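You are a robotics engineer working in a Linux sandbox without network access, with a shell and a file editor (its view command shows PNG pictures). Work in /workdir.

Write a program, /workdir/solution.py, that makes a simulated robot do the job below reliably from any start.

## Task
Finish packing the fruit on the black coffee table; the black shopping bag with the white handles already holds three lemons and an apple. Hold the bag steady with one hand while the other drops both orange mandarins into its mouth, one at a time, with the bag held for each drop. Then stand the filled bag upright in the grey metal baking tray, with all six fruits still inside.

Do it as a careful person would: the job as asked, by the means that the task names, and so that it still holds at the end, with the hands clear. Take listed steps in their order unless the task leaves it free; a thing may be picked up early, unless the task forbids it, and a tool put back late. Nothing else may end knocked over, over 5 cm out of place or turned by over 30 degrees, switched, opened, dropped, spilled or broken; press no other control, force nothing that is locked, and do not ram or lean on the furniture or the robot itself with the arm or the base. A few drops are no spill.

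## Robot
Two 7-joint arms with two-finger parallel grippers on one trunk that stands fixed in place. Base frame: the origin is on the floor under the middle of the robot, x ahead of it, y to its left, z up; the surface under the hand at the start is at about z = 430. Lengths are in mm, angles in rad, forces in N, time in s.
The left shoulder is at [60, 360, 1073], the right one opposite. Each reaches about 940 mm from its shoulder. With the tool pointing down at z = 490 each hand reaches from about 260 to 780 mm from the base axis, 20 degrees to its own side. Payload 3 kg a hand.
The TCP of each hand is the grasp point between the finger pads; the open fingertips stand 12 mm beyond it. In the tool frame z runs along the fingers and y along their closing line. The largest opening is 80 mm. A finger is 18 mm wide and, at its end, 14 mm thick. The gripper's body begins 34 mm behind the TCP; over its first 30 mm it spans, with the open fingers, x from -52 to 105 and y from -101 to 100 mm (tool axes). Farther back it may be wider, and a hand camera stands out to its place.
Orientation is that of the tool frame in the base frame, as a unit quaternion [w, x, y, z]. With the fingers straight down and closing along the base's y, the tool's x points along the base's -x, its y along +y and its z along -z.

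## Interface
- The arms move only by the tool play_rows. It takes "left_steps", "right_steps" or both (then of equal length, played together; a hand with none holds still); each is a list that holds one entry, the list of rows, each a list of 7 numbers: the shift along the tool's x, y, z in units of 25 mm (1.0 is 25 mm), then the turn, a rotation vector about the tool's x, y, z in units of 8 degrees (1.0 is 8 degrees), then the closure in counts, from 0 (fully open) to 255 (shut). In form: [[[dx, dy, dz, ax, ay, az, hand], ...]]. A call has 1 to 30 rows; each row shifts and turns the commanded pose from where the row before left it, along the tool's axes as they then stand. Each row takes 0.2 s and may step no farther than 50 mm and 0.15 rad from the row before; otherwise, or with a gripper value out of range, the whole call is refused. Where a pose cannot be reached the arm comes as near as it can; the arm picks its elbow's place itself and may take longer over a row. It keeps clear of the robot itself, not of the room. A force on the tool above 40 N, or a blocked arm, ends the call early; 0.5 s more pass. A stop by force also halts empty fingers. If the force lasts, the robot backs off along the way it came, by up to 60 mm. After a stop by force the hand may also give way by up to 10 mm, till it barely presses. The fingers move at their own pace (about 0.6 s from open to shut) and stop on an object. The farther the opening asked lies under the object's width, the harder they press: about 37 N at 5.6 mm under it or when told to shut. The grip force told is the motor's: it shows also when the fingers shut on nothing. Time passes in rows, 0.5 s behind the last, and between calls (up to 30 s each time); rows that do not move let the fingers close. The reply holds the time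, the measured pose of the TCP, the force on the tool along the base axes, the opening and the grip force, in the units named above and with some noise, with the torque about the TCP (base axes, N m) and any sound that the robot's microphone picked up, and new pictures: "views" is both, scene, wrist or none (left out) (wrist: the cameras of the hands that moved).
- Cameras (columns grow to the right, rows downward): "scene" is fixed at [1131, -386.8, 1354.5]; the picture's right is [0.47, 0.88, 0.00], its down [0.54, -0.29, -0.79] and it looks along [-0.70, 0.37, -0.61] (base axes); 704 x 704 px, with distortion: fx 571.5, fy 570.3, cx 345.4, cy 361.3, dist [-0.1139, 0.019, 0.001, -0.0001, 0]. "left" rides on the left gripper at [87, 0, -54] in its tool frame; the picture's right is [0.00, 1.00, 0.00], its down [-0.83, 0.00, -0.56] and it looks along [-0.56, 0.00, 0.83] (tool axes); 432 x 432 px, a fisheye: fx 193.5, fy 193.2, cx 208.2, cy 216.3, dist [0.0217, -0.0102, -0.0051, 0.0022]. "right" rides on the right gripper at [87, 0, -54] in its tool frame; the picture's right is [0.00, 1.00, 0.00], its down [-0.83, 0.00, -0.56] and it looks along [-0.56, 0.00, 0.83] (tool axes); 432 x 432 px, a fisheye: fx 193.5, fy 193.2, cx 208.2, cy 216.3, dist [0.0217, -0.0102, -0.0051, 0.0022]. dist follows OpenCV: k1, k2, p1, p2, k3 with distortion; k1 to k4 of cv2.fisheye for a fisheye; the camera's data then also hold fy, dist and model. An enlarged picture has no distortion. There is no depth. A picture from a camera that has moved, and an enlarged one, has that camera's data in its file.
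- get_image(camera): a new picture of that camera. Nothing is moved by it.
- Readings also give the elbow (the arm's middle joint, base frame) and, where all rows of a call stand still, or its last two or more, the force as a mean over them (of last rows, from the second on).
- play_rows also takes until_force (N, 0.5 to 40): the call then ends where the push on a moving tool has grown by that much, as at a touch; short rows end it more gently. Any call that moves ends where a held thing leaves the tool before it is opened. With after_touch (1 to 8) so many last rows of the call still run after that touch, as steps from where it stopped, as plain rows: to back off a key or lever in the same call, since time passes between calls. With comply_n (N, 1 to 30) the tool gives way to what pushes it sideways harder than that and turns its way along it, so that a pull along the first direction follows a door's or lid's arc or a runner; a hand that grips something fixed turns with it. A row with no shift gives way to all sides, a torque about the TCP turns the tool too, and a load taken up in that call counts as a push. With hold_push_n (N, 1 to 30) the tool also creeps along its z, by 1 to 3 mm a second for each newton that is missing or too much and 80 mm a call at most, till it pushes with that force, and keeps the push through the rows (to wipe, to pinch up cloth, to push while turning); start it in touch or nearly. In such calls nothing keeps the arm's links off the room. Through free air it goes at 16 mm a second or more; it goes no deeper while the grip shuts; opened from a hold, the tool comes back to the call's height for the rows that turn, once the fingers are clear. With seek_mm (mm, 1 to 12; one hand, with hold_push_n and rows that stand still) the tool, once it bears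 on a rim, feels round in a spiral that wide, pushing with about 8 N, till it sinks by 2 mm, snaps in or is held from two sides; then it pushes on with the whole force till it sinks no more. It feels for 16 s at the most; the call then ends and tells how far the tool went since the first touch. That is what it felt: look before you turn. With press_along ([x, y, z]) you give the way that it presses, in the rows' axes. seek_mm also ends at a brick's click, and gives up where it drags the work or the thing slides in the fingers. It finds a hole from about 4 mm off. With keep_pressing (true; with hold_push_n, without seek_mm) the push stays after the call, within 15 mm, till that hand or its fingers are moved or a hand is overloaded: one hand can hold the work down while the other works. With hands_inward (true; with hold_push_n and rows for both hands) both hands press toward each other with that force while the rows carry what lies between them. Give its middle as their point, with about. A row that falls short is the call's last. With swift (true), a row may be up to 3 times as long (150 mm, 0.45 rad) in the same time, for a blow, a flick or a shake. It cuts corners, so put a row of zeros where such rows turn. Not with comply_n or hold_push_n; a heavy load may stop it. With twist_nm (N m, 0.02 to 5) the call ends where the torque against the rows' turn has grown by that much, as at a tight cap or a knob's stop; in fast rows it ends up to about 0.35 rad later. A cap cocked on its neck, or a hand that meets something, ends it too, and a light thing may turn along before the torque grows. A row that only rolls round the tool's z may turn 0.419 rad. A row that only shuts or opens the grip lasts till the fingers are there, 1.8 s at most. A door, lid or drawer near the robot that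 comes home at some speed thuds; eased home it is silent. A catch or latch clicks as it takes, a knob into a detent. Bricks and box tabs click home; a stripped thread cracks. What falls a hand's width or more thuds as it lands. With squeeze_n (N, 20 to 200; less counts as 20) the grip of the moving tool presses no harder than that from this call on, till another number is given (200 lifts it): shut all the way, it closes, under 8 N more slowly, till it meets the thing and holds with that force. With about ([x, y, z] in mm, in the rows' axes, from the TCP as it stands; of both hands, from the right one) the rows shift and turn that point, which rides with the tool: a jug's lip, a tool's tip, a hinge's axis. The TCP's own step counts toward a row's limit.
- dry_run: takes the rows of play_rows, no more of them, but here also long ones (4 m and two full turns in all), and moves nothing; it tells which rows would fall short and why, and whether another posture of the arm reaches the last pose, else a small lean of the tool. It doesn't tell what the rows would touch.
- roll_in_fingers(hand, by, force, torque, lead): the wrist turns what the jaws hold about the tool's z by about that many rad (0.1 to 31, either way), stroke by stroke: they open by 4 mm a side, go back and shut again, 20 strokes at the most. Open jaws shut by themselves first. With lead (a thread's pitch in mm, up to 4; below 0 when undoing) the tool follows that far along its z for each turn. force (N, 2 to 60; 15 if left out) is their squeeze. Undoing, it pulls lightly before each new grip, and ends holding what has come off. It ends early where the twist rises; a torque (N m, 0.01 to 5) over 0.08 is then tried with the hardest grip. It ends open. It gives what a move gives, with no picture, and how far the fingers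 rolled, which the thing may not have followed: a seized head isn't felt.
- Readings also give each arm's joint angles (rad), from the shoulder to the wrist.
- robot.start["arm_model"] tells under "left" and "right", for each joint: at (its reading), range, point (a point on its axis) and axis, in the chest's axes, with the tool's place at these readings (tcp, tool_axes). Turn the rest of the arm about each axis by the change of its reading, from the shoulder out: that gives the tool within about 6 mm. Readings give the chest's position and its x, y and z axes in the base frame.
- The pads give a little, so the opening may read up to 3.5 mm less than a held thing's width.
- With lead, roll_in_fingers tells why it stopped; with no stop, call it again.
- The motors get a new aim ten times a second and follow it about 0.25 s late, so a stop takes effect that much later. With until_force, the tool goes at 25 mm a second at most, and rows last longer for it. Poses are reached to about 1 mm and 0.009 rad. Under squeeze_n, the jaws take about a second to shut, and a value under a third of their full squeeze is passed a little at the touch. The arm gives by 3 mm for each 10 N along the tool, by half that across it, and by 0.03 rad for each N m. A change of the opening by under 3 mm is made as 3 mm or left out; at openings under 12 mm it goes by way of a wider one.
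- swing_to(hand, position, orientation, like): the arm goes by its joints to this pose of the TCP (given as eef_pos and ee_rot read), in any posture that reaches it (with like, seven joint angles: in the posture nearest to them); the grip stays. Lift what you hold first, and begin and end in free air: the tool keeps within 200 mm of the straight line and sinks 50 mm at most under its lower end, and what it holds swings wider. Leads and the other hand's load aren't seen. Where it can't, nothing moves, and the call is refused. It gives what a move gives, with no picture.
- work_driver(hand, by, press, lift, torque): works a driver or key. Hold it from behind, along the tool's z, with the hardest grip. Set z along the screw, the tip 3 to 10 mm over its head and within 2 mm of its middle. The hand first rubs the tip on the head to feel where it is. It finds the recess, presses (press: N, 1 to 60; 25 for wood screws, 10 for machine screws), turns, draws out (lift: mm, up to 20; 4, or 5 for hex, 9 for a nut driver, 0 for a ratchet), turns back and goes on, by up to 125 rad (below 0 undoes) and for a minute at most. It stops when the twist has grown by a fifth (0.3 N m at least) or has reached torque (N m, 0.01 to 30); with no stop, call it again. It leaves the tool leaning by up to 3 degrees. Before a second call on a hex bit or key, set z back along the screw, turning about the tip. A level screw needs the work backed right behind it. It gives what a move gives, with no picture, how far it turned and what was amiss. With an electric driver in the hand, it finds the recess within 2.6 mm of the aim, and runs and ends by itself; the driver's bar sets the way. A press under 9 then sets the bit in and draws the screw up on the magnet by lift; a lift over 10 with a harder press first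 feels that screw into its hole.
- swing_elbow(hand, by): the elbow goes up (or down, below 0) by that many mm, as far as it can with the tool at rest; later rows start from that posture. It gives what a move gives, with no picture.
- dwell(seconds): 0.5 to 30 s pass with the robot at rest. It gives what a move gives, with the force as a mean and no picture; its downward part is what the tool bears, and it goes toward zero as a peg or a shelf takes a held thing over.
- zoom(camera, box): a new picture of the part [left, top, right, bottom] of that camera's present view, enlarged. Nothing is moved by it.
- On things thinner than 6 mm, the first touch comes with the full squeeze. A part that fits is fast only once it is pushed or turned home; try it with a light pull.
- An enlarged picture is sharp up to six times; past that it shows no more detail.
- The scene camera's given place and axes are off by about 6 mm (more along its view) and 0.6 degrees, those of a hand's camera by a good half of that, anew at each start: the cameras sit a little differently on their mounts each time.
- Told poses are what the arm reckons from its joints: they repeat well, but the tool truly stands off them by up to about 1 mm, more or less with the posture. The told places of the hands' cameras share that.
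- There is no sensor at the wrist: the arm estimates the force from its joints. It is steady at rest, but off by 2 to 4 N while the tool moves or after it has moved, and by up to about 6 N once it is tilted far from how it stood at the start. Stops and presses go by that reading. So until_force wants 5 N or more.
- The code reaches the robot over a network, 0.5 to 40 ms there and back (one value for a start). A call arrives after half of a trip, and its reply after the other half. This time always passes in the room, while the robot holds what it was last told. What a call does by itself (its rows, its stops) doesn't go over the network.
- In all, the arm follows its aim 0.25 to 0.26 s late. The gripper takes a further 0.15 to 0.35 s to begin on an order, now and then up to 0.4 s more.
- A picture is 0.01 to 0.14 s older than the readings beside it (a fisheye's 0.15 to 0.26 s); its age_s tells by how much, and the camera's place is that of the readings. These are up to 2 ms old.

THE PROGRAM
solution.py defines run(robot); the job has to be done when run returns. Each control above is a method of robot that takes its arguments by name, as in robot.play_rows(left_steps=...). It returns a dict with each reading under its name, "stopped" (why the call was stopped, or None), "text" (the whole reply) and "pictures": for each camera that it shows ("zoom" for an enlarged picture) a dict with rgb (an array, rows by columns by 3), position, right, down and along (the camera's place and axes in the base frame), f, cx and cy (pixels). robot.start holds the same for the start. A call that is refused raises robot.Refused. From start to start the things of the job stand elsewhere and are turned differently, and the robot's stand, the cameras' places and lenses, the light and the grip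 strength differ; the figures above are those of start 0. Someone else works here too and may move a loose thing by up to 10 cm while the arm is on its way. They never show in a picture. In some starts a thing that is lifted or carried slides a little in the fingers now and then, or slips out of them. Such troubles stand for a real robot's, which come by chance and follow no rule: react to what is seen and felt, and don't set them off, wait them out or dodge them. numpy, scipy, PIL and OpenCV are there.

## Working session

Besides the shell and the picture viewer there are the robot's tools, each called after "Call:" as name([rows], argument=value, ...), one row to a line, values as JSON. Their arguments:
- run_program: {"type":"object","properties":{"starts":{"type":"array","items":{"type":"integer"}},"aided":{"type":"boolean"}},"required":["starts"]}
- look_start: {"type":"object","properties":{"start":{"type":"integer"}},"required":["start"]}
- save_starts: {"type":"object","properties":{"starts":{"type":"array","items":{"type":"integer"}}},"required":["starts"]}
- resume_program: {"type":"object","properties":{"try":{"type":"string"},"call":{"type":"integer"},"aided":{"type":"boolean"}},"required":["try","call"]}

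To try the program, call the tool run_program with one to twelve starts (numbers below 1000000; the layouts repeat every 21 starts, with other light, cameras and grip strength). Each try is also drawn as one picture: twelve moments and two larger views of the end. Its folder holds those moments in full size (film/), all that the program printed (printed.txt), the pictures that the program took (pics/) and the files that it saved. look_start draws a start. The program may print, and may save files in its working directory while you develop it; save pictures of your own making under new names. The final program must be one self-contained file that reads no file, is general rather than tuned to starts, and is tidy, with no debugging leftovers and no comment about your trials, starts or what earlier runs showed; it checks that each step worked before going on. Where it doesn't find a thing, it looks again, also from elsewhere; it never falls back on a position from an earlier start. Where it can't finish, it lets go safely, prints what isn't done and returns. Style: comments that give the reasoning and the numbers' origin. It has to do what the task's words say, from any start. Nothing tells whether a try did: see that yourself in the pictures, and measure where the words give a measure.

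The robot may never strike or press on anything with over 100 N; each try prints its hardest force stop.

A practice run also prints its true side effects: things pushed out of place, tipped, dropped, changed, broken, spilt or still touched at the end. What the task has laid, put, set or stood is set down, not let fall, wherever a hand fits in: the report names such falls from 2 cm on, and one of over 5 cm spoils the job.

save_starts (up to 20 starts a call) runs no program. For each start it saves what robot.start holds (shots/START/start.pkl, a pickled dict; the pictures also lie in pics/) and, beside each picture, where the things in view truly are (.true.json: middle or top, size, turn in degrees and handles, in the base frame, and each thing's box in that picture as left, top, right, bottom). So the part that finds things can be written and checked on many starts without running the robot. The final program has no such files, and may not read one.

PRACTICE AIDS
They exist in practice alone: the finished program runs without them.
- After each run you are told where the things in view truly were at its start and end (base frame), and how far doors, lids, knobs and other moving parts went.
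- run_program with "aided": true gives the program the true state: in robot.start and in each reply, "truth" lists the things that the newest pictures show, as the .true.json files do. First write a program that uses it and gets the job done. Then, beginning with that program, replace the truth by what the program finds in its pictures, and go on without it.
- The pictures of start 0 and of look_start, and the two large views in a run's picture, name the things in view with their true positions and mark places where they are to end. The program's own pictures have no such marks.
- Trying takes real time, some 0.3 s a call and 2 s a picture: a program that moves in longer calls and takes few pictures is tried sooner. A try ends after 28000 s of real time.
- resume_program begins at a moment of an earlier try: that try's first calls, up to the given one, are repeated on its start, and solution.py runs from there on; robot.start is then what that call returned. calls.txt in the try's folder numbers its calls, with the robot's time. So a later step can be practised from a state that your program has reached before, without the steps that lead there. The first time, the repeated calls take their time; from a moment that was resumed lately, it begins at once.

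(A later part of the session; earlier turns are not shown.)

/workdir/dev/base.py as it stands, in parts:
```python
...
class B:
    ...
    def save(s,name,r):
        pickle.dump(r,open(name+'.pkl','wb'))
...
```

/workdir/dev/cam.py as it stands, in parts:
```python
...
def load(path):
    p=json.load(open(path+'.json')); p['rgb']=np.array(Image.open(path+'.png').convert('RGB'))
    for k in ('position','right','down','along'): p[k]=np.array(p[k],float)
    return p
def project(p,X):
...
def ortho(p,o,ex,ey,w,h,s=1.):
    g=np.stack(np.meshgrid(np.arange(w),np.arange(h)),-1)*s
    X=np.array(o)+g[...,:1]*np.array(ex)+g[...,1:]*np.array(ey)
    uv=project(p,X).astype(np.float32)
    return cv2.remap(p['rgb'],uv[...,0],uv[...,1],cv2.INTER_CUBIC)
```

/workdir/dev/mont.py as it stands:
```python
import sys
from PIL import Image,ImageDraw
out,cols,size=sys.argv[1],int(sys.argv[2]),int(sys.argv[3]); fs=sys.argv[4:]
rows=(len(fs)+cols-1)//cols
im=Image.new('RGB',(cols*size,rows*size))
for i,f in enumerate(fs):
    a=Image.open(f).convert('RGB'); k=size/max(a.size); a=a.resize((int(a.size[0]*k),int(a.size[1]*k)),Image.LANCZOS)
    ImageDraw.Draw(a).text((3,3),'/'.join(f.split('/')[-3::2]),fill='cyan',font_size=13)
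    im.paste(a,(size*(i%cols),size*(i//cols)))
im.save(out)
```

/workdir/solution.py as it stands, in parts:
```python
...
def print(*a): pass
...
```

```bash
cd /workdir; ls runs/007_start1/pics/*.png; python3 dev/mont.py dev/v.png 5 350 $(for s in 007_start1 007_start5 007_start8 007_start9 009_start13; do ls runs/$s/pics/00[12]_{left,right}.png runs/$s/pics/001_scene.png; done)
```

```text
runs/007_start1/pics/000_left.png
runs/007_start1/pics/000_right.png
runs/007_start1/pics/000_scene.png
runs/007_start1/pics/001_left.png
runs/007_start1/pics/001_right.png
runs/007_start1/pics/001_scene.png
runs/007_start1/pics/002_left.png
runs/007_start1/pics/002_right.png
runs/007_start1/pics/002_scene.png
```

View /workdir/dev/v.png

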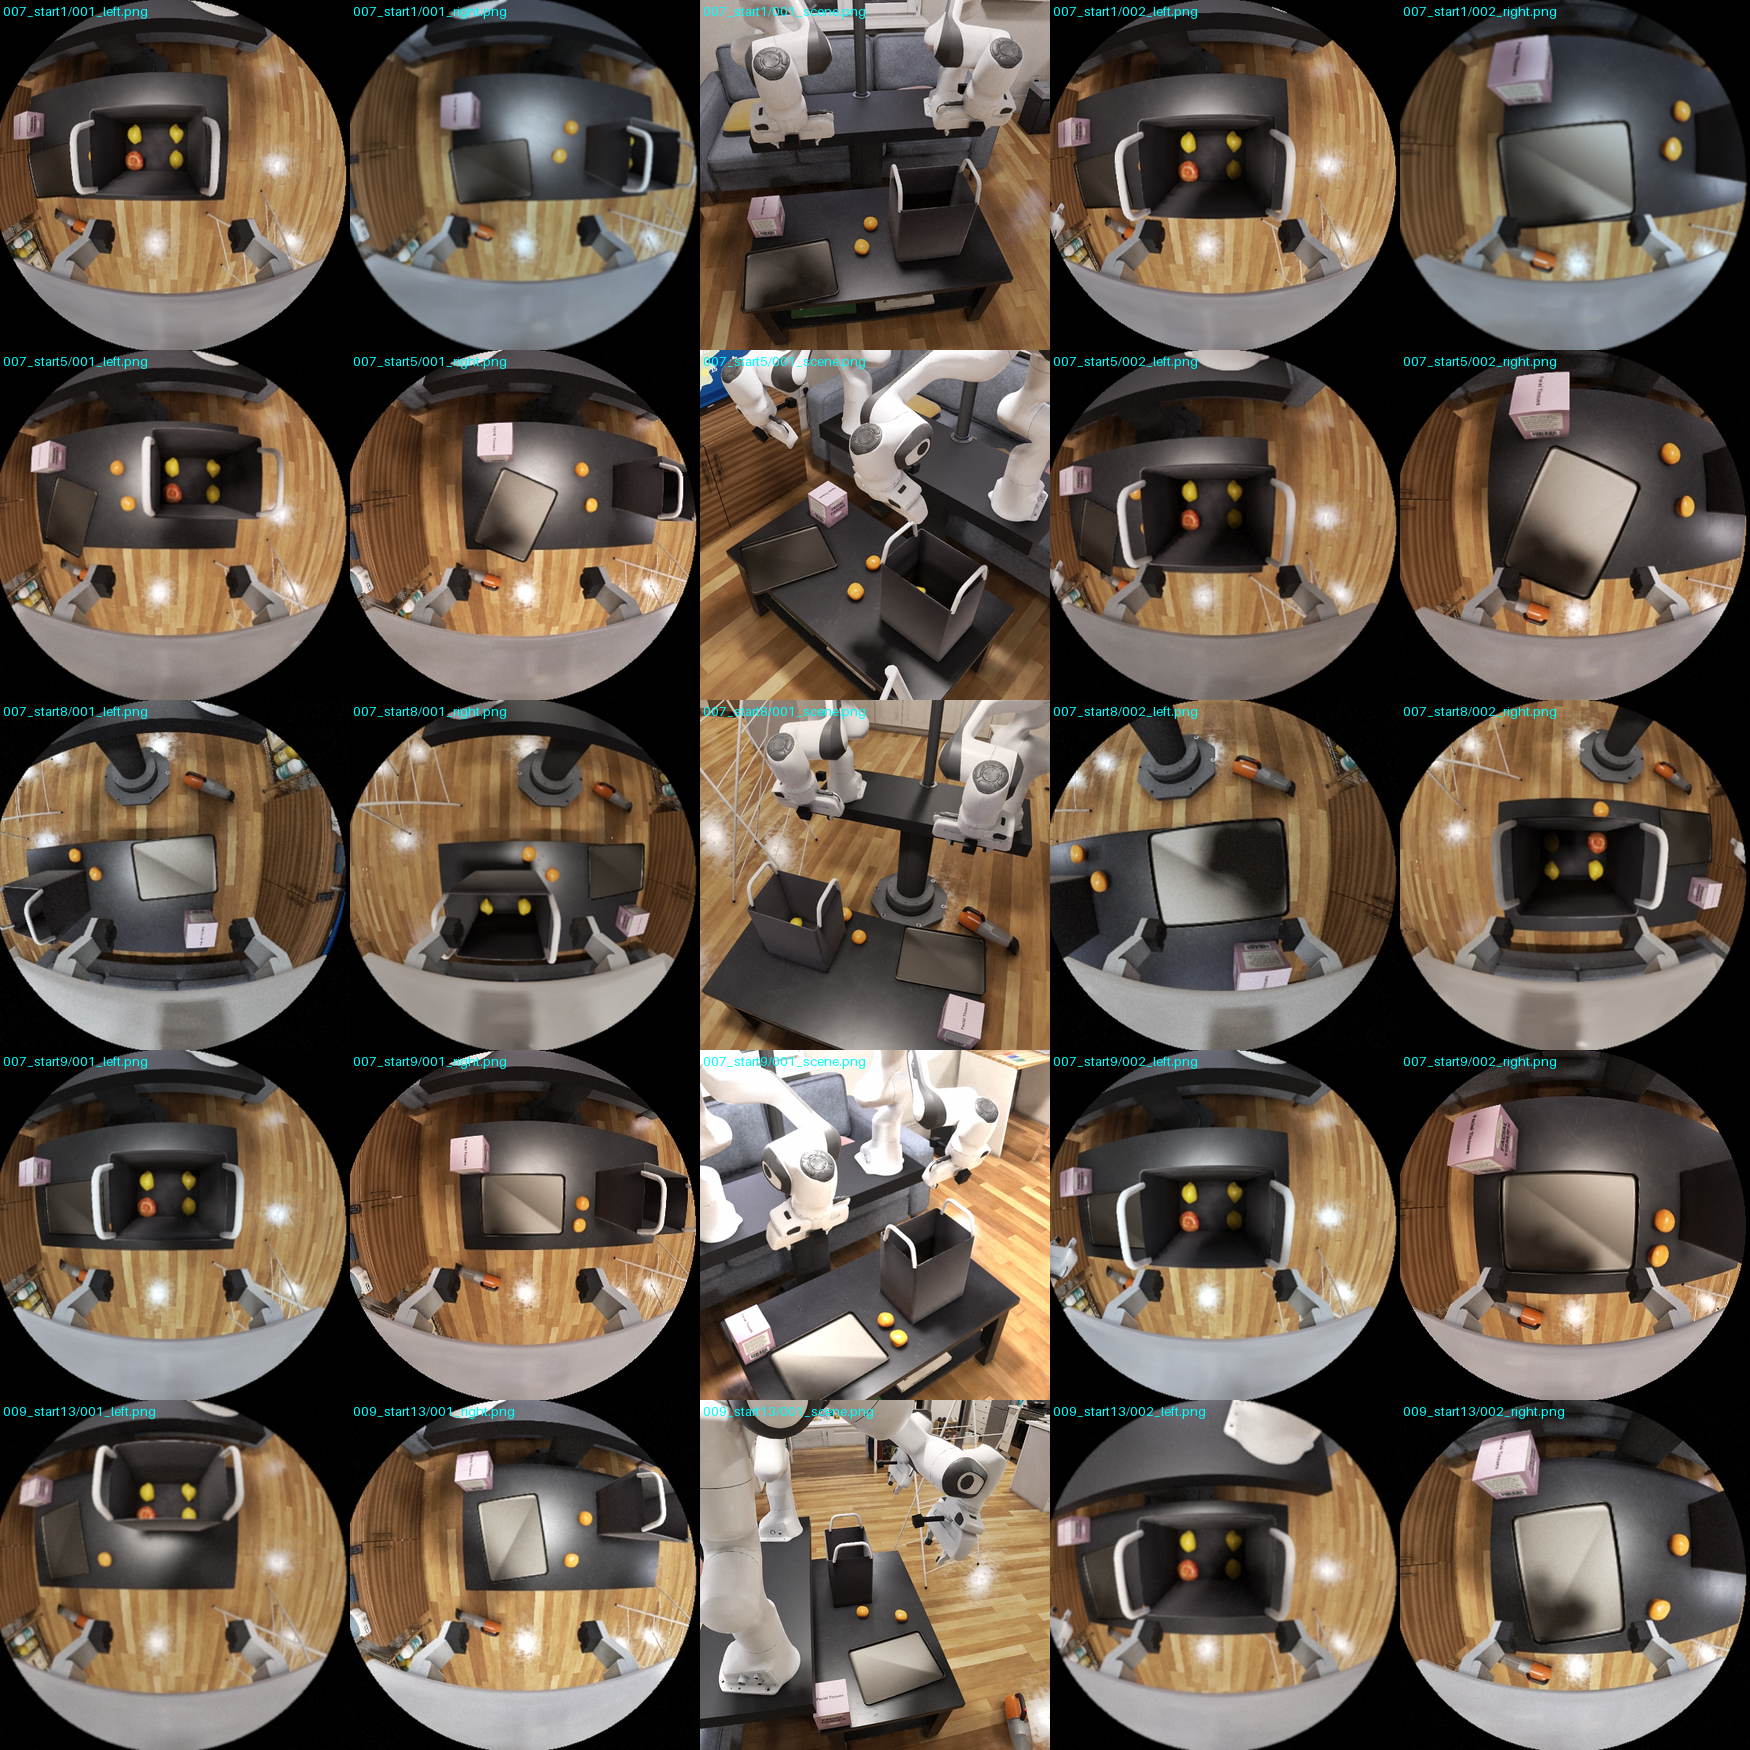

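```bash
cd /workdir
cd dev; cat > t4.py <<'E'
from cam import *
import glob
D=[pickle.load(open(f,'rb')) for f in sorted(glob.glob('../runs/00[79]_*/data.pkl'))]
def samp(img,p,X):
    uv=project(p,X).astype(np.float32); return cv2.remap(img,uv[...,0],uv[...,1],cv2.INTER_LINEAR)
rows=[]
for d in D:
    t=d['T']['baking sheet'][0]; ht='right' if d['hb']=='left' else 'left'
    a=np.radians(t['yaw']); e1=np.array([np.cos(a),np.sin(a),0]); e2=np.array([-np.sin(a),np.cos(a),0]); c=np.array(t['centre']); c[2]=443
    row=[]
    for key in ('near','survey'):
      p=d[key]['pictures'][ht]; L=np.log(p['rgb'].astype(np.float32).mean(2)+8)
      for n,u,h,l in ((e1,e2,170,90),(-e1,e2,170,90),(e2,e1,125,130),(-e2,e1,125,130)):
        X=c+n*(h+np.arange(-40,25))[None,:,None]+u*np.linspace(-l,l,40)[:,None,None]
        pr=np.median(samp(L,p,X),0); pr=pr-pr.min(); pr=np.clip(pr*200,0,255); pr[40]=255
        row.append(np.r_[pr,255,255])
    rows.append(np.concatenate(row))
Image.fromarray(np.array(rows).astype(np.uint8)).resize((536*3,24*14),Image.NEAREST).save('v.png')
for d in D[::2]:
    s=''
    for key,h in (('survey','left'),('survey','right'),('survey','scene')):
        p=d[key]['pictures'][h]
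        m=np.array(d['T']['mandarin'][0]['centre']); u=project(p,m).astype(int)
        s+=str(np.median(p['rgb'][u[1]-3:u[1]+4,u[0]-3:u[0]+4].reshape(-1,3),0))
        f=project(p,np.array([[[x,y,0] for x in range(1050,1200,10)] for y in range(-100,100,20)])).astype(int).reshape(-1,2)
        if h!='scene': s+='floor'+str(np.median(p['rgb'][f[:,1],f[:,0]],0))+'  '
    print(s)
# stand geometry
p=D[0]['survey']['pictures']['left']; ims=[]
for z in (740,):
    for p in (D[0]['start']['pictures']['scene'],pickle.load(open('../runs/009_start13/data.pkl','rb'))['near']['pictures']['left'],pickle.load(open('../shots/3/start.pkl','rb'))['pictures']['scene']):
        im=ortho(p,[-200,-600,z],[0,1,0],[1,0,0],536,250,2.25); im=(255*(im/255.)**.6).astype(np.uint8)
        for x in range(-200,400,100): im[int((x+200)/2.25)%250,::4]=(255,0,0)
        for y in range(-600,600,100): im[::4,int((y+600)/2.25)]=(255,0,0)
        ims.append(im)
a=np.array(Image.open('v.png').convert('RGB')); Image.fromarray(np.vstack([a,np.hstack(ims)])).save('v.png')
E
python3 t4.py
```

```text
[218. 157.  71.]floor[166.  122.   72.5]  [193. 138.  46.]floor[147. 109.  67.]  [236. 186.  76.]
[237. 188. 108.]floor[177.5 134.   88.5]  [220. 164.  72.]floor[165.5 118.5  74.5]  [213. 177.  89.]
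[214. 193. 151.]floor[197. 163. 109.]  [246. 220. 125.]floor[205.  173.5 120. ]  [213. 187. 104.]
[89. 77. 76.]floor[164.  124.5  77.5]  [211. 174. 100.]floor[172. 134.  87.]  [214. 167.  75.]
[235. 199. 129.]floor[194.  157.5  98.5]  [219. 180.  82.]floor[175. 140.  86.]  [241. 194.  89.]
[216. 171.  77.]floor[70.  72.  77.5]  [208. 160.  76.]floor[37. 34. 34.]  [65. 52. 47.]
[156. 143. 124.]floor[172.  138.5  92.5]  [191. 166.  84.]floor[151. 123.  77.]  [255. 219. 142.]
[211. 177. 110.]floor[175. 145. 101.]  [218. 167.  77.]floor[181. 146.  96.]  [215. 174.  97.]
[197. 163.  91.]floor[156.  130.5  90. ]  [249. 194.  91.]floor[193.  146.5  94. ]  [230. 167.  65.]
[206. 168.  77.]floor[172. 143.  96.]  [240. 194.  95.]floor[193.5 153.   92.5]  [188. 123.  54.]
[17. 14. 14.]floor[154. 113.  68.]  [211. 183. 104.]floor[161. 126.  78.]  [234. 191.  92.]
[28. 24. 25.]floor[164. 125.  82.]  [211. 165.  84.]floor[159. 114.  72.]  [215. 157.  56.]
```

View /workdir/dev/v.png

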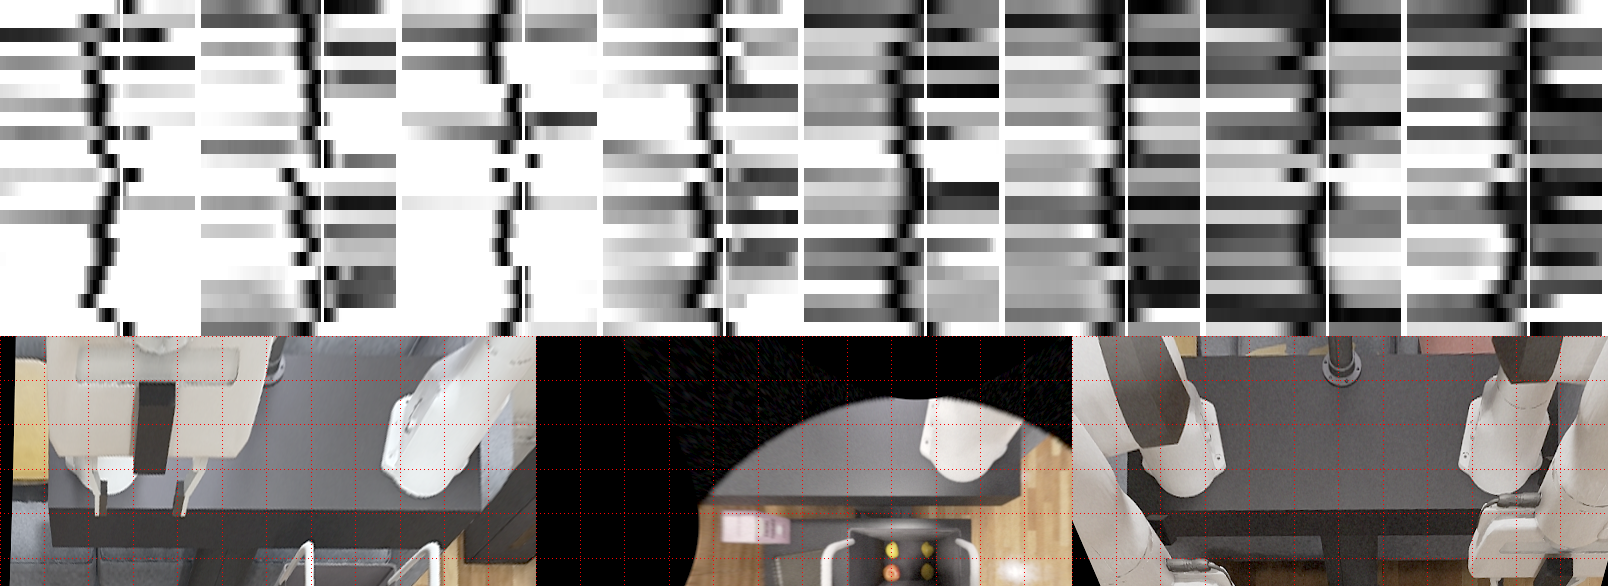

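```bash
cd /workdir; ls; ls dev; cat dev/base.py; cat dev/cam.py; cat dev/t2.py
```

```text
dev
pics
runs
shots
solution.py
start0
base.py
cam.py
m0.png
m1.png
m2.png
m3.png
mont.py
summ.py
t1.py
t2.py
t3.py
t4.py
v.png
import numpy as np, cv2, pickle, time
from scipy.spatial.transform import Rotation as Rot
np.set_printoptions(precision=1,suppress=True,linewidth=200)
DOWN=np.diag([-1.,1,-1])
def Rz(d): return Rot.from_euler('z',d,degrees=True).as_matrix()
def Rx(d): return Rot.from_euler('x',d,degrees=True).as_matrix()
def Ry(d): return Rot.from_euler('y',d,degrees=True).as_matrix()
class B:
    def __init__(s,robot):
        s.r=robot; s.last=dict(robot.start); s.grip={'left':0,'right':0}; s.n=0
    def pose(s,h):
        q=s.last[h+'_ee_rot']
        return np.array(s.last[h+'_eef_pos'],float),Rot.from_quat([q[1],q[2],q[3],q[0]]).as_matrix()
    def note(s,r):
        s.last.update(r); return r
    def rows(s,h,p1,R1,n):
        p0,R0=s.pose(h); w=Rot.from_matrix(R0.T@R1).as_rotvec()/n; out=[]; R=R0
        for i in range(n):
            out.append([*(R.T@(np.array(p1)-p0)/n/25),*(w/np.radians(8)),s.grip[h]])
            R=R@Rot.from_rotvec(w).as_matrix()
        return [[float(v) for v in r] for r in out]
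    def move(s,step=30,**kw):
        t={h:kw.pop(h) for h in ('left','right') if h in kw}
        n=1
        for h,(p,R) in t.items():
            p0,R0=s.pose(h)
            n=max(n,int(np.ceil(np.linalg.norm(p-p0)/step)),int(np.ceil(Rot.from_matrix(R0.T@R).magnitude()/(0.004*step))))
        n=min(n,30)
        r=s.note(s.r.play_rows(**{h+'_steps':[s.rows(h,p,R,n)] for h,(p,R) in t.items()},**kw))
        for h,(p,R) in t.items():
            p0,R0=s.pose(h)
            print(h,'to',np.array(p,float),'err',p0-p,'%.3f'%Rot.from_matrix(R0.T@R).magnitude(),'F',r[h+'_wrist_force'],'T',r[h+'_torque'],'w',r[h+'_gripper_width'],'q',r[h+'_joint angles'],r['stopped'])
        return r
    def close(s,h,c,**kw):
        s.grip[h]=c
        r=s.note(s.r.play_rows(**{h+'_steps':[[[0,0,0,0,0,0,c]]*3]},**kw))
        print(h,'grip',c,r[h+'_gripper_width'],r[h+'_grip_force'],r[h+'_wrist_force'])
        return r
    def save(s,name,r):
        pickle.dump(r,open(name+'.pkl','wb'))
    def truth(s,name='shopping bag',r=None):
        r=r or s.note(s.r.get_image(camera='scene'))
        t=r['truth']
        if isinstance(t,dict): t=t.get('things',t)
        return [x for x in t if x['name']==name]
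import numpy as np, cv2, pickle, json
from PIL import Image
np.set_printoptions(precision=1,suppress=True,linewidth=200)
def load(path):
    p=json.load(open(path+'.json')); p['rgb']=np.array(Image.open(path+'.png').convert('RGB'))
    for k in ('position','right','down','along'): p[k]=np.array(p[k],float)
    return p
def project(p,X):
    X=np.asarray(X,float); d=X-p['position']; x,y,z=d@p['right'],d@p['down'],d@p['along']
    m=p.get('model'); k=p.get('dist')
    if m=='fisheye':
        r=np.hypot(x,y)+1e-9; t=np.arctan2(r,z); t2=t*t
        td=t*(1+t2*(k[0]+t2*(k[1]+t2*(k[2]+t2*k[3])))); u,v=x/r*td,y/r*td
    else:
        u,v=x/z,y/z
        if m=='radial':
            r2=u*u+v*v; g=1+r2*(k[0]+r2*(k[1]+r2*k[4]))
            u,v=u*g+2*k[2]*u*v+k[3]*(r2+2*u*u),v*g+k[2]*(r2+2*v*v)+2*k[3]*u*v
    return np.stack([p['cx']+p['f']*u,p['cy']+p.get('fy',p['f'])*v],-1)
def ray(p,uv):
    uv=np.asarray(uv,float).reshape(-1,1,2); K=np.array([[p['f'],0,p['cx']],[0,p.get('fy',p['f']),p['cy']],[0,0,1]])
    m=p.get('model')
    if m=='fisheye': n=cv2.fisheye.undistortPoints(uv,K,np.array(p['dist'],float))
    else: n=cv2.undistortPoints(uv,K,np.array(p['dist'],float) if m else None)
    n=n.reshape(-1,2); d=n[:,:1]*p['right']+n[:,1:]*p['down']+p['along']
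    return d/np.linalg.norm(d,axis=1,keepdims=True)
def at_z(p,uv,z):
    d=ray(p,uv); return p['position']+d*((z-p['position'][2])/d[:,2])[:,None]
def on_plane(p,uv,ax,val):
    d=ray(p,uv); return p['position']+d*((val-p['position'][ax])/d[:,ax])[:,None]
def ortho(p,o,ex,ey,w,h,s=1.):
    g=np.stack(np.meshgrid(np.arange(w),np.arange(h)),-1)*s
    X=np.array(o)+g[...,:1]*np.array(ex)+g[...,1:]*np.array(ey)
    uv=project(p,X).astype(np.float32)
    return cv2.remap(p['rgb'],uv[...,0],uv[...,1],cv2.INTER_CUBIC)
import pickle,numpy as np,re
from scipy.spatial.transform import Rotation as Rot
np.set_printoptions(precision=2,suppress=True,linewidth=200)
exec(open('base.py').read()); np.set_printoptions(precision=2)
st=pickle.load(open('../shots/0/start.pkl','rb')); m=st['arm_model']['right']
P=np.array(m['point'])+[0,0,1073]; A=np.array(m['axis']); A/=np.linalg.norm(A,axis=1)[:,None]; q0=np.array(m['at'])
def fk(q):
    R=np.eye(3); t=np.zeros(3); ps=[];ax=[]
    for i in range(7):
        ps.append(R@P[i]+t); ax.append(R@A[i])
        Q=Rot.from_rotvec(A[i]*(q[i]-q0[i])).as_matrix()
        t=t+R@(P[i]-Q@P[i]); R=R@Q
    p=R@(np.array(m['tcp'])+[0,0,1073])+t
    J=np.vstack([np.cross(ax,p-np.array(ps)).T/1000,np.array(ax).T])
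    return p,R@np.array(m['tool_axes']).T,J
def go(q,p1,R1,n=60):
    p0,R0,_=fk(q); w=Rot.from_matrix(R0.T@R1).as_rotvec()
    for i in range(1,n+1):
        pt=p0+(p1-p0)*i/n; Rt=R0@Rot.from_rotvec(w*i/n).as_matrix()
        for k in range(2):
            p,R,J=fk(q); e=np.r_[(pt-p)/1000,Rot.from_matrix(Rt@R.T).as_rotvec()]
            q=q+J.T@np.linalg.solve(J@J.T+1e-5*np.eye(6),e)
    return q
L=[l for l in open('../runs/004_start0/printed.txt') if l.startswith('right to')]
Ra=Rx(15)@Rz(90)@DOWN; Rb=Rz(90)@DOWN
Rs=[Ry(25)@DOWN]+[Ra]*18+[Rb]*3+[Rz(-9)@Rb]*3
q=q0
for l,R in zip(L,Rs):
    p=np.array(re.search(r'to \[(.*?)\]',l)[1].split(),float); qq=np.array(eval(re.search(r' q (\[.*?\])',l)[1]))
    print(p,qq,go(q,p,R)-qq, fk(qq)[0]-p); q=qq
```

```bash
cd /workdir; cat solution.py; ls runs; python3 -c "
import pickle
s=pickle.load(open('shots/0/start.pkl','rb'))
print(s.keys())
import pprint
pprint.pprint(s['arm_model'])
"; cat shots/0/pics/*scene.true.json | head -120
```

```text
import numpy as np, cv2, pickle, time
from scipy.spatial.transform import Rotation as Rot
np.set_printoptions(precision=1,suppress=True,linewidth=200)
DOWN=np.diag([-1.,1,-1])
def Rz(d): return Rot.from_euler('z',d,degrees=True).as_matrix()
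def Rx(d): return Rot.from_euler('x',d,degrees=True).as_matrix()
def Ry(d): return Rot.from_euler('y',d,degrees=True).as_matrix()
class B:
    def __init__(s,robot):
        s.r=robot; s.last=dict(robot.start); s.grip={'left':0,'right':0}; s.n=0
    def pose(s,h):
        q=s.last[h+'_ee_rot']
        return np.array(s.last[h+'_eef_pos'],float),Rot.from_quat([q[1],q[2],q[3],q[0]]).as_matrix()
    def note(s,r):
        s.last.update(r); return r
    def rows(s,h,p1,R1,n):
        p0,R0=s.pose(h); w=Rot.from_matrix(R0.T@R1).as_rotvec()/n; out=[]; R=R0
        for i in range(n):
            out.append([*(R.T@(np.array(p1)-p0)/n/25),*(w/np.radians(8)),s.grip[h]])
            R=R@Rot.from_rotvec(w).as_matrix()
        return [[float(v) for v in r] for r in out]
    def move(s,step=30,**kw):
        t={h:kw.pop(h) for h in ('left','right') if h in kw}
        n=1
        for h,(p,R) in t.items():
            p0,R0=s.pose(h)
            n=max(n,int(np.ceil(np.linalg.norm(p-p0)/step)),int(np.ceil(Rot.from_matrix(R0.T@R).magnitude()/(0.004*step))))
        n=min(n,30)
        r=s.note(s.r.play_rows(**{h+'_steps':[s.rows(h,p,R,n)] for h,(p,R) in t.items()},**kw))
        for h,(p,R) in t.items():
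            p0,R0=s.pose(h)
            print(h,'to',np.array(p,float),'err',p0-p,'%.3f'%Rot.from_matrix(R0.T@R).magnitude(),'F',r[h+'_wrist_force'],'T',r[h+'_torque'],'w',r[h+'_gripper_width'],'q',r[h+'_joint angles'],r['stopped'])
        return r
    def close(s,h,c,**kw):
        s.grip[h]=c
        r=s.note(s.r.play_rows(**{h+'_steps':[[[0,0,0,0,0,0,c]]*3]},**kw))
        print(h,'grip',c,r[h+'_gripper_width'],r[h+'_grip_force'],r[h+'_wrist_force'])
        return r
    def save(s,name,r):
        pickle.dump(r,open(name+'.pkl','wb'))
    def truth(s,name='shopping bag',r=None):
        r=r or s.note(s.r.get_image(camera='scene'))
        t=r['truth']
        if isinstance(t,dict): t=t.get('things',t)
        return [x for x in t if x['name']==name]
def print(*a): pass
def run(robot):
    b=B(robot)
    T={}
    for t in robot.start['truth']: T.setdefault(t['name'],[]).append(t)
    out={'start':robot.start}
    R=Ry(22)@DOWN
    out['survey']=b.move(left=(np.array([540,230,980]),R),right=(np.array([540,-230,980]),R),views='both',step=45)
    for t in out['survey']['truth']: T.setdefault(t['name'],[]).append(t)
    bag=np.array(T['shopping bag'][0]['centre']); tray=np.array(T['baking sheet'][0]['centre'])
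    hb,ht=('left','right') if bag[1]>tray[1] else ('right','left')
    R2=Ry(28)@DOWN
    out['near']=b.move(**{hb:(np.array([bag[0]+10,bag[1]+(25 if hb=='left' else -25),930]),R),ht:(np.array([tray[0]+10,tray[1],720]),R2)},views='both',step=45)
    out['T']=T; out['hb']=hb
    b.save('data',out)
003_start0
004_start0
005_start0
006_start0
007_start0
007_start1
007_start10
007_start11
007_start2
007_start3
007_start4
007_start5
007_start6
007_start7
007_start8
007_start9
008_start10
008_start4
009_start12
009_start13
009_start14
009_start15
009_start16
009_start17
009_start18
009_start19
009_start20
009_start21
009_start22
009_start29
dict_keys(['stopped', 'text', 'clock', 'left_eef_pos', 'left_ee_rot', 'left_wrist_force', 'left_torque', 'left_gripper_width', 'left_grip_force', 'left_joint angles', 'left_elbow', 'right_eef_pos', 'right_ee_rot', 'right_wrist_force', 'right_torque', 'right_gripper_width', 'right_grip_force', 'right_joint angles', 'right_elbow', 'chest position', 'chest axes', 'pictures', 'arm_model'])
{'left': {'at': [0.06999, -0.01292, 0.04311, 2.10783, 0.00052, 1.0465, 0.11275],
          'axis': [[0.0, 0.0, -1.0],
                   [0.0699, 0.9976, 0.0],
                   [0.0129, -0.0009, -0.9999],
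                   [0.1128, 0.9936, 0.0006],
                   [-0.8603, 0.0974, 0.5004],
                   [0.1125, 0.9937, 0.0001],
                   [-0.0002, -0.0001, 1.0]],
          'point': [[60.0, 360.0, 0.0],
                    [60.0, 360.0, 0.0],
                    [55.9, 360.3, 316.0],
                    [137.9, 351.0, 317.0],
                    [509.3, 308.9, 196.3],
                    [509.3, 308.9, 196.3],
                    [596.7, 299.0, 89.3]],
          'range': [[-2.86234, 2.86234],
                    [-1.72788, 1.72788],
                    [-2.86234, 2.86234],
                    [0.10472, 3.03687],
                    [-2.86234, 2.86234],
                    [-0.57596, 3.12414],
                    [-3.64774, 2.07694]],
          'slides': [False, False, False, False, False, False, False],
          'tcp': [596.8, 299.0, -10.7],
          'tool_axes': [[-1.0, -0.0001, -0.0002],
                        [-0.0001, 1.0, 0.0001],
                        [0.0002, 0.0001, -1.0]]},
 'right': {'at': [0.08308,
                  0.04887,
                  -0.03334,
                  2.10382,
                  0.00175,
                  0.98873,
                  0.04869],
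           'axis': [[0.0, 0.0, 1.0],
                    [-0.083, 0.9966, 0.0],
                    [0.0487, 0.0041, 0.9988],
                    [-0.0498, 0.9988, -0.0016],
                    [0.8344, 0.0407, -0.5497],
                    [-0.0488, 0.9988, -0.0001],
                    [0.0002, -0.0001, -1.0]],
           'point': [[60.0, -360.0, 0.0],
                     [60.0, -360.0, 0.0],
                     [75.4, -358.7, 315.6],
                     [157.7, -354.6, 311.6],
                     [523.4, -336.6, 169.4],
                     [523.4, -336.6, 169.4],
                     [611.3, -332.3, 62.5]],
           'range': [[-2.86234, 2.86234],
                     [-1.72788, 1.72788],
                     [-2.86234, 2.86234],
                     [0.10472, 3.03687],
                     [-2.86234, 2.86234],
                     [-0.57596, 3.12414],
                     [-3.64774, 2.07694]],
           'slides': [False, False, False, False, False, False, False],
           'tcp': [611.3, -332.3, -37.5],
           'tool_axes': [[-1.0, -0.0002, -0.0002],
                         [-0.0002, 1.0, -0.0001],
                         [0.0002, -0.0001, -1.0]]}}
{"time_s": 0.0, "things": [{"name": "shopping bag", "centre": [371.0, 180.0, 619.0], "size": [200.0, 270.0, 379.0], "yaw": 0.0, "tilt": 0, "foot_top_z": [430.0, 809.0], "box": [342, 272, 505, 488]}, {"name": "mandarin", "centre": [464.0, -14.0, 454.0], "size": [60.0, 57.0, 48.0], "yaw": 3.0, "tilt": 0, "foot_top_z": [430.0, 478.0], "box": [343, 477, 373, 505]}, {"name": "mandarin", "centre": [289.0, -79.0, 454.0], "size": [60.0, 57.0, 48.0], "yaw": -33.0, "tilt": 0, "foot_top_z": [430.0, 478.0], "box": [279, 436, 305, 459]}, {"name": "baking sheet", "centre": [581.0, -319.0, 439.0], "size": [340.0, 250.0, 18.0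], "yaw": 81.0, "tilt": 0, "foot_top_z": [430.0, 448.0], "box": [127, 523, 349, 712]}]}
```

View /workdir/start0/pics/000_scene.png

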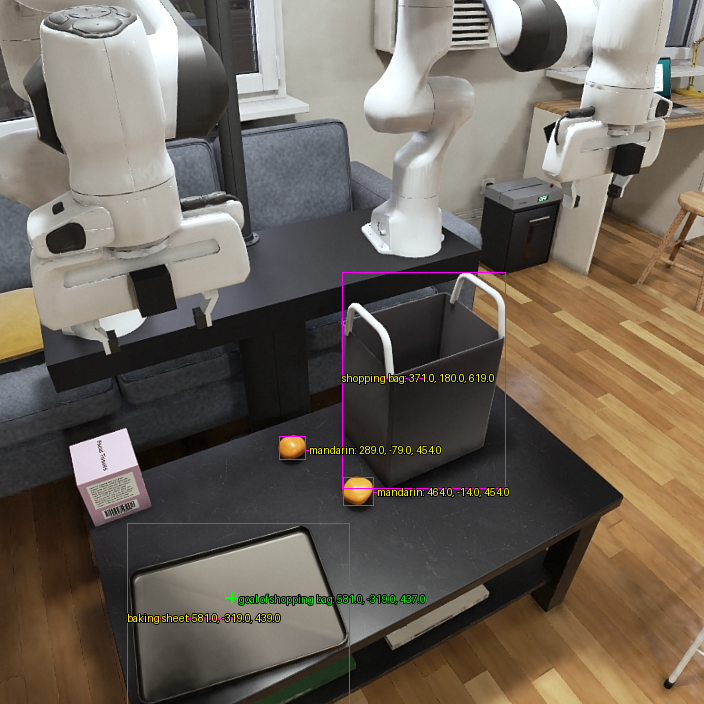

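```bash
cd /workdir/dev; cat > lay.py <<'E'
import pickle,glob,numpy as np
D={}
for f in glob.glob('../runs/00[79]_start*/data.pkl'):
    s=int(f.split('start')[1].split('/')[0]); D[s]=pickle.load(open(f,'rb'))
for s in sorted(D):
    T=D[s]['T']
    def u(n):
        o=[]
        for t in T.get(n,[]):
            c=(int(t['centre'][0]),int(t['centre'][1]),int(t['yaw']))
            if c not in o:o.append(c)
        return o
    print(s,'bag',u('shopping bag'),'tray',u('baking sheet'),'m',u('mandarin'),'box',u('facial tissues box'),[k for k in T if k not in('shopping bag','baking sheet','mandarin','facial tissues box','lemon','apple')])
E
python3 lay.py; cat mont.py; python3 - <<'E'
import pickle,numpy as np,cv2
ims=[]
for s in (0,7,8):
    d=pickle.load(open(f'../runs/007_start{s}/data.pkl','rb'))
    ims.append(np.hstack([d[k]['pictures'][h]['rgb'] for k in('survey','near') for h in('left','right')]))
cv2.imwrite('v.png',np.vstack(ims)[...,::-1])
E
```

```text
0 bag [(371, 180, 0)] tray [(581, -319, 81)] m [(464, -14, 3), (289, -79, -33)] box [] []
1 bag [(499, 180, 0)] tray [(603, -350, 97)] m [(529, -72, 129), (413, -24, 95)] box [] []
2 bag [(440, 283, 0)] tray [(629, -242, -97)] m [(590, 87, 142), (401, 90, -95)] box [] []
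3 bag [(491, 180, 0)] tray [(541, -260, 90)] m [(585, -31, -10), (348, -38, -66)] box [] []
4 bag [(472, 130, 0)] tray [(445, -297, -1)] m [(631, -81, 61), (496, -81, 138)] box [] []
5 bag [(440, 318, 0)] tray [(583, -251, -23)] m [(528, 67, 162), (383, 22, 66)] box [] []
6 bag [(440, 294, 0)] tray [(574, -137, 174)] m [(580, 54, 0), (359, 94, -18)] box [] []
7 bag [(440, 314, 0)] tray [(578, -284, -82)] m [(598, 227, -176), (385, 116, -153)] box [] []
8 bag [(691, -280, 180)] tray [(587, 251, -84)] m [(522, -185, 140), (605, -89, 91)] box [] []
9 bag [(486, 230, 0)] tray [(536, -210, 90)] m [(616, 21, 166), (527, 30, -68)] box [] []
10 bag [(440, 330, 0)] tray [(527, -328, -96)] m [(600, 19, 15), (377, 121, -22)] box [] []
11 bag [(504, 180, 0)] tray [(554, -260, 90)] m [(644, -60, 0), (436, -23, 156)] box [] []
12 bag [(440, 224, 0)] tray [(568, -295, 6)] m [(557, -32, 23), (343, 23, 52)] box [] []
13 bag [(333, 230, 0)] tray [(457, -258, 9)] m [(544, -25, 64), (370, 36, 0)] box [] []
14 bag [(440, 289, 0)] tray [(586, -207, 75)] m [(612, 47, 17), (433, 78, -122)] box [] []
15 bag [(440, 299, 0)] tray [(607, -213, 2)] m [(586, 106, -6), (346, 92, 54)] box [] []
16 bag [(482, 130, 0)] tray [(532, -310, 90)] m [(671, -60, 138), (507, -72, -142)] box [] []
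17 bag [(395, 180, 0)] tray [(529, -365, 15)] m [(588, 19, -173), (353, -29, -109)] box [] []
18 bag [(356, 230, 0)] tray [(505, -318, 12)] m [(484, 36, -155), (301, 41, 51)] box [] []
19 bag [(399, 180, 0)] tray [(565, -360, 54)] m [(546, 15, -96), (359, -29, 54)] box [] []
20 bag [(440, 243, 0)] tray [(490, -197, 90)] m [(541, 54, 94), (357, 57, 11)] box [] []
21 bag [(371, 180, 0)] tray [(581, -319, 81)] m [(464, -14, 3), (289, -79, -33)] box [] []
22 bag [(499, 180, 0)] tray [(603, -350, 97)] m [(529, -72, 129), (413, -24, 95)] box [] []
29 bag [(691, -280, -180)] tray [(587, 251, -83)] m [(522, -185, 141), (605, -89, 91)] box [] []
import sys
from PIL import Image,ImageDraw
out,cols,size=sys.argv[1],int(sys.argv[2]),int(sys.argv[3]); fs=sys.argv[4:]
rows=(len(fs)+cols-1)//cols
im=Image.new('RGB',(cols*size,rows*size))
for i,f in enumerate(fs):
    a=Image.open(f).convert('RGB'); k=size/max(a.size); a=a.resize((int(a.size[0]*k),int(a.size[1]*k)),Image.LANCZOS)
    ImageDraw.Draw(a).text((3,3),'/'.join(f.split('/')[-3::2]),fill='cyan',font_size=13)
    im.paste(a,(size*(i%cols),size*(i//cols)))
im.save(out)
```

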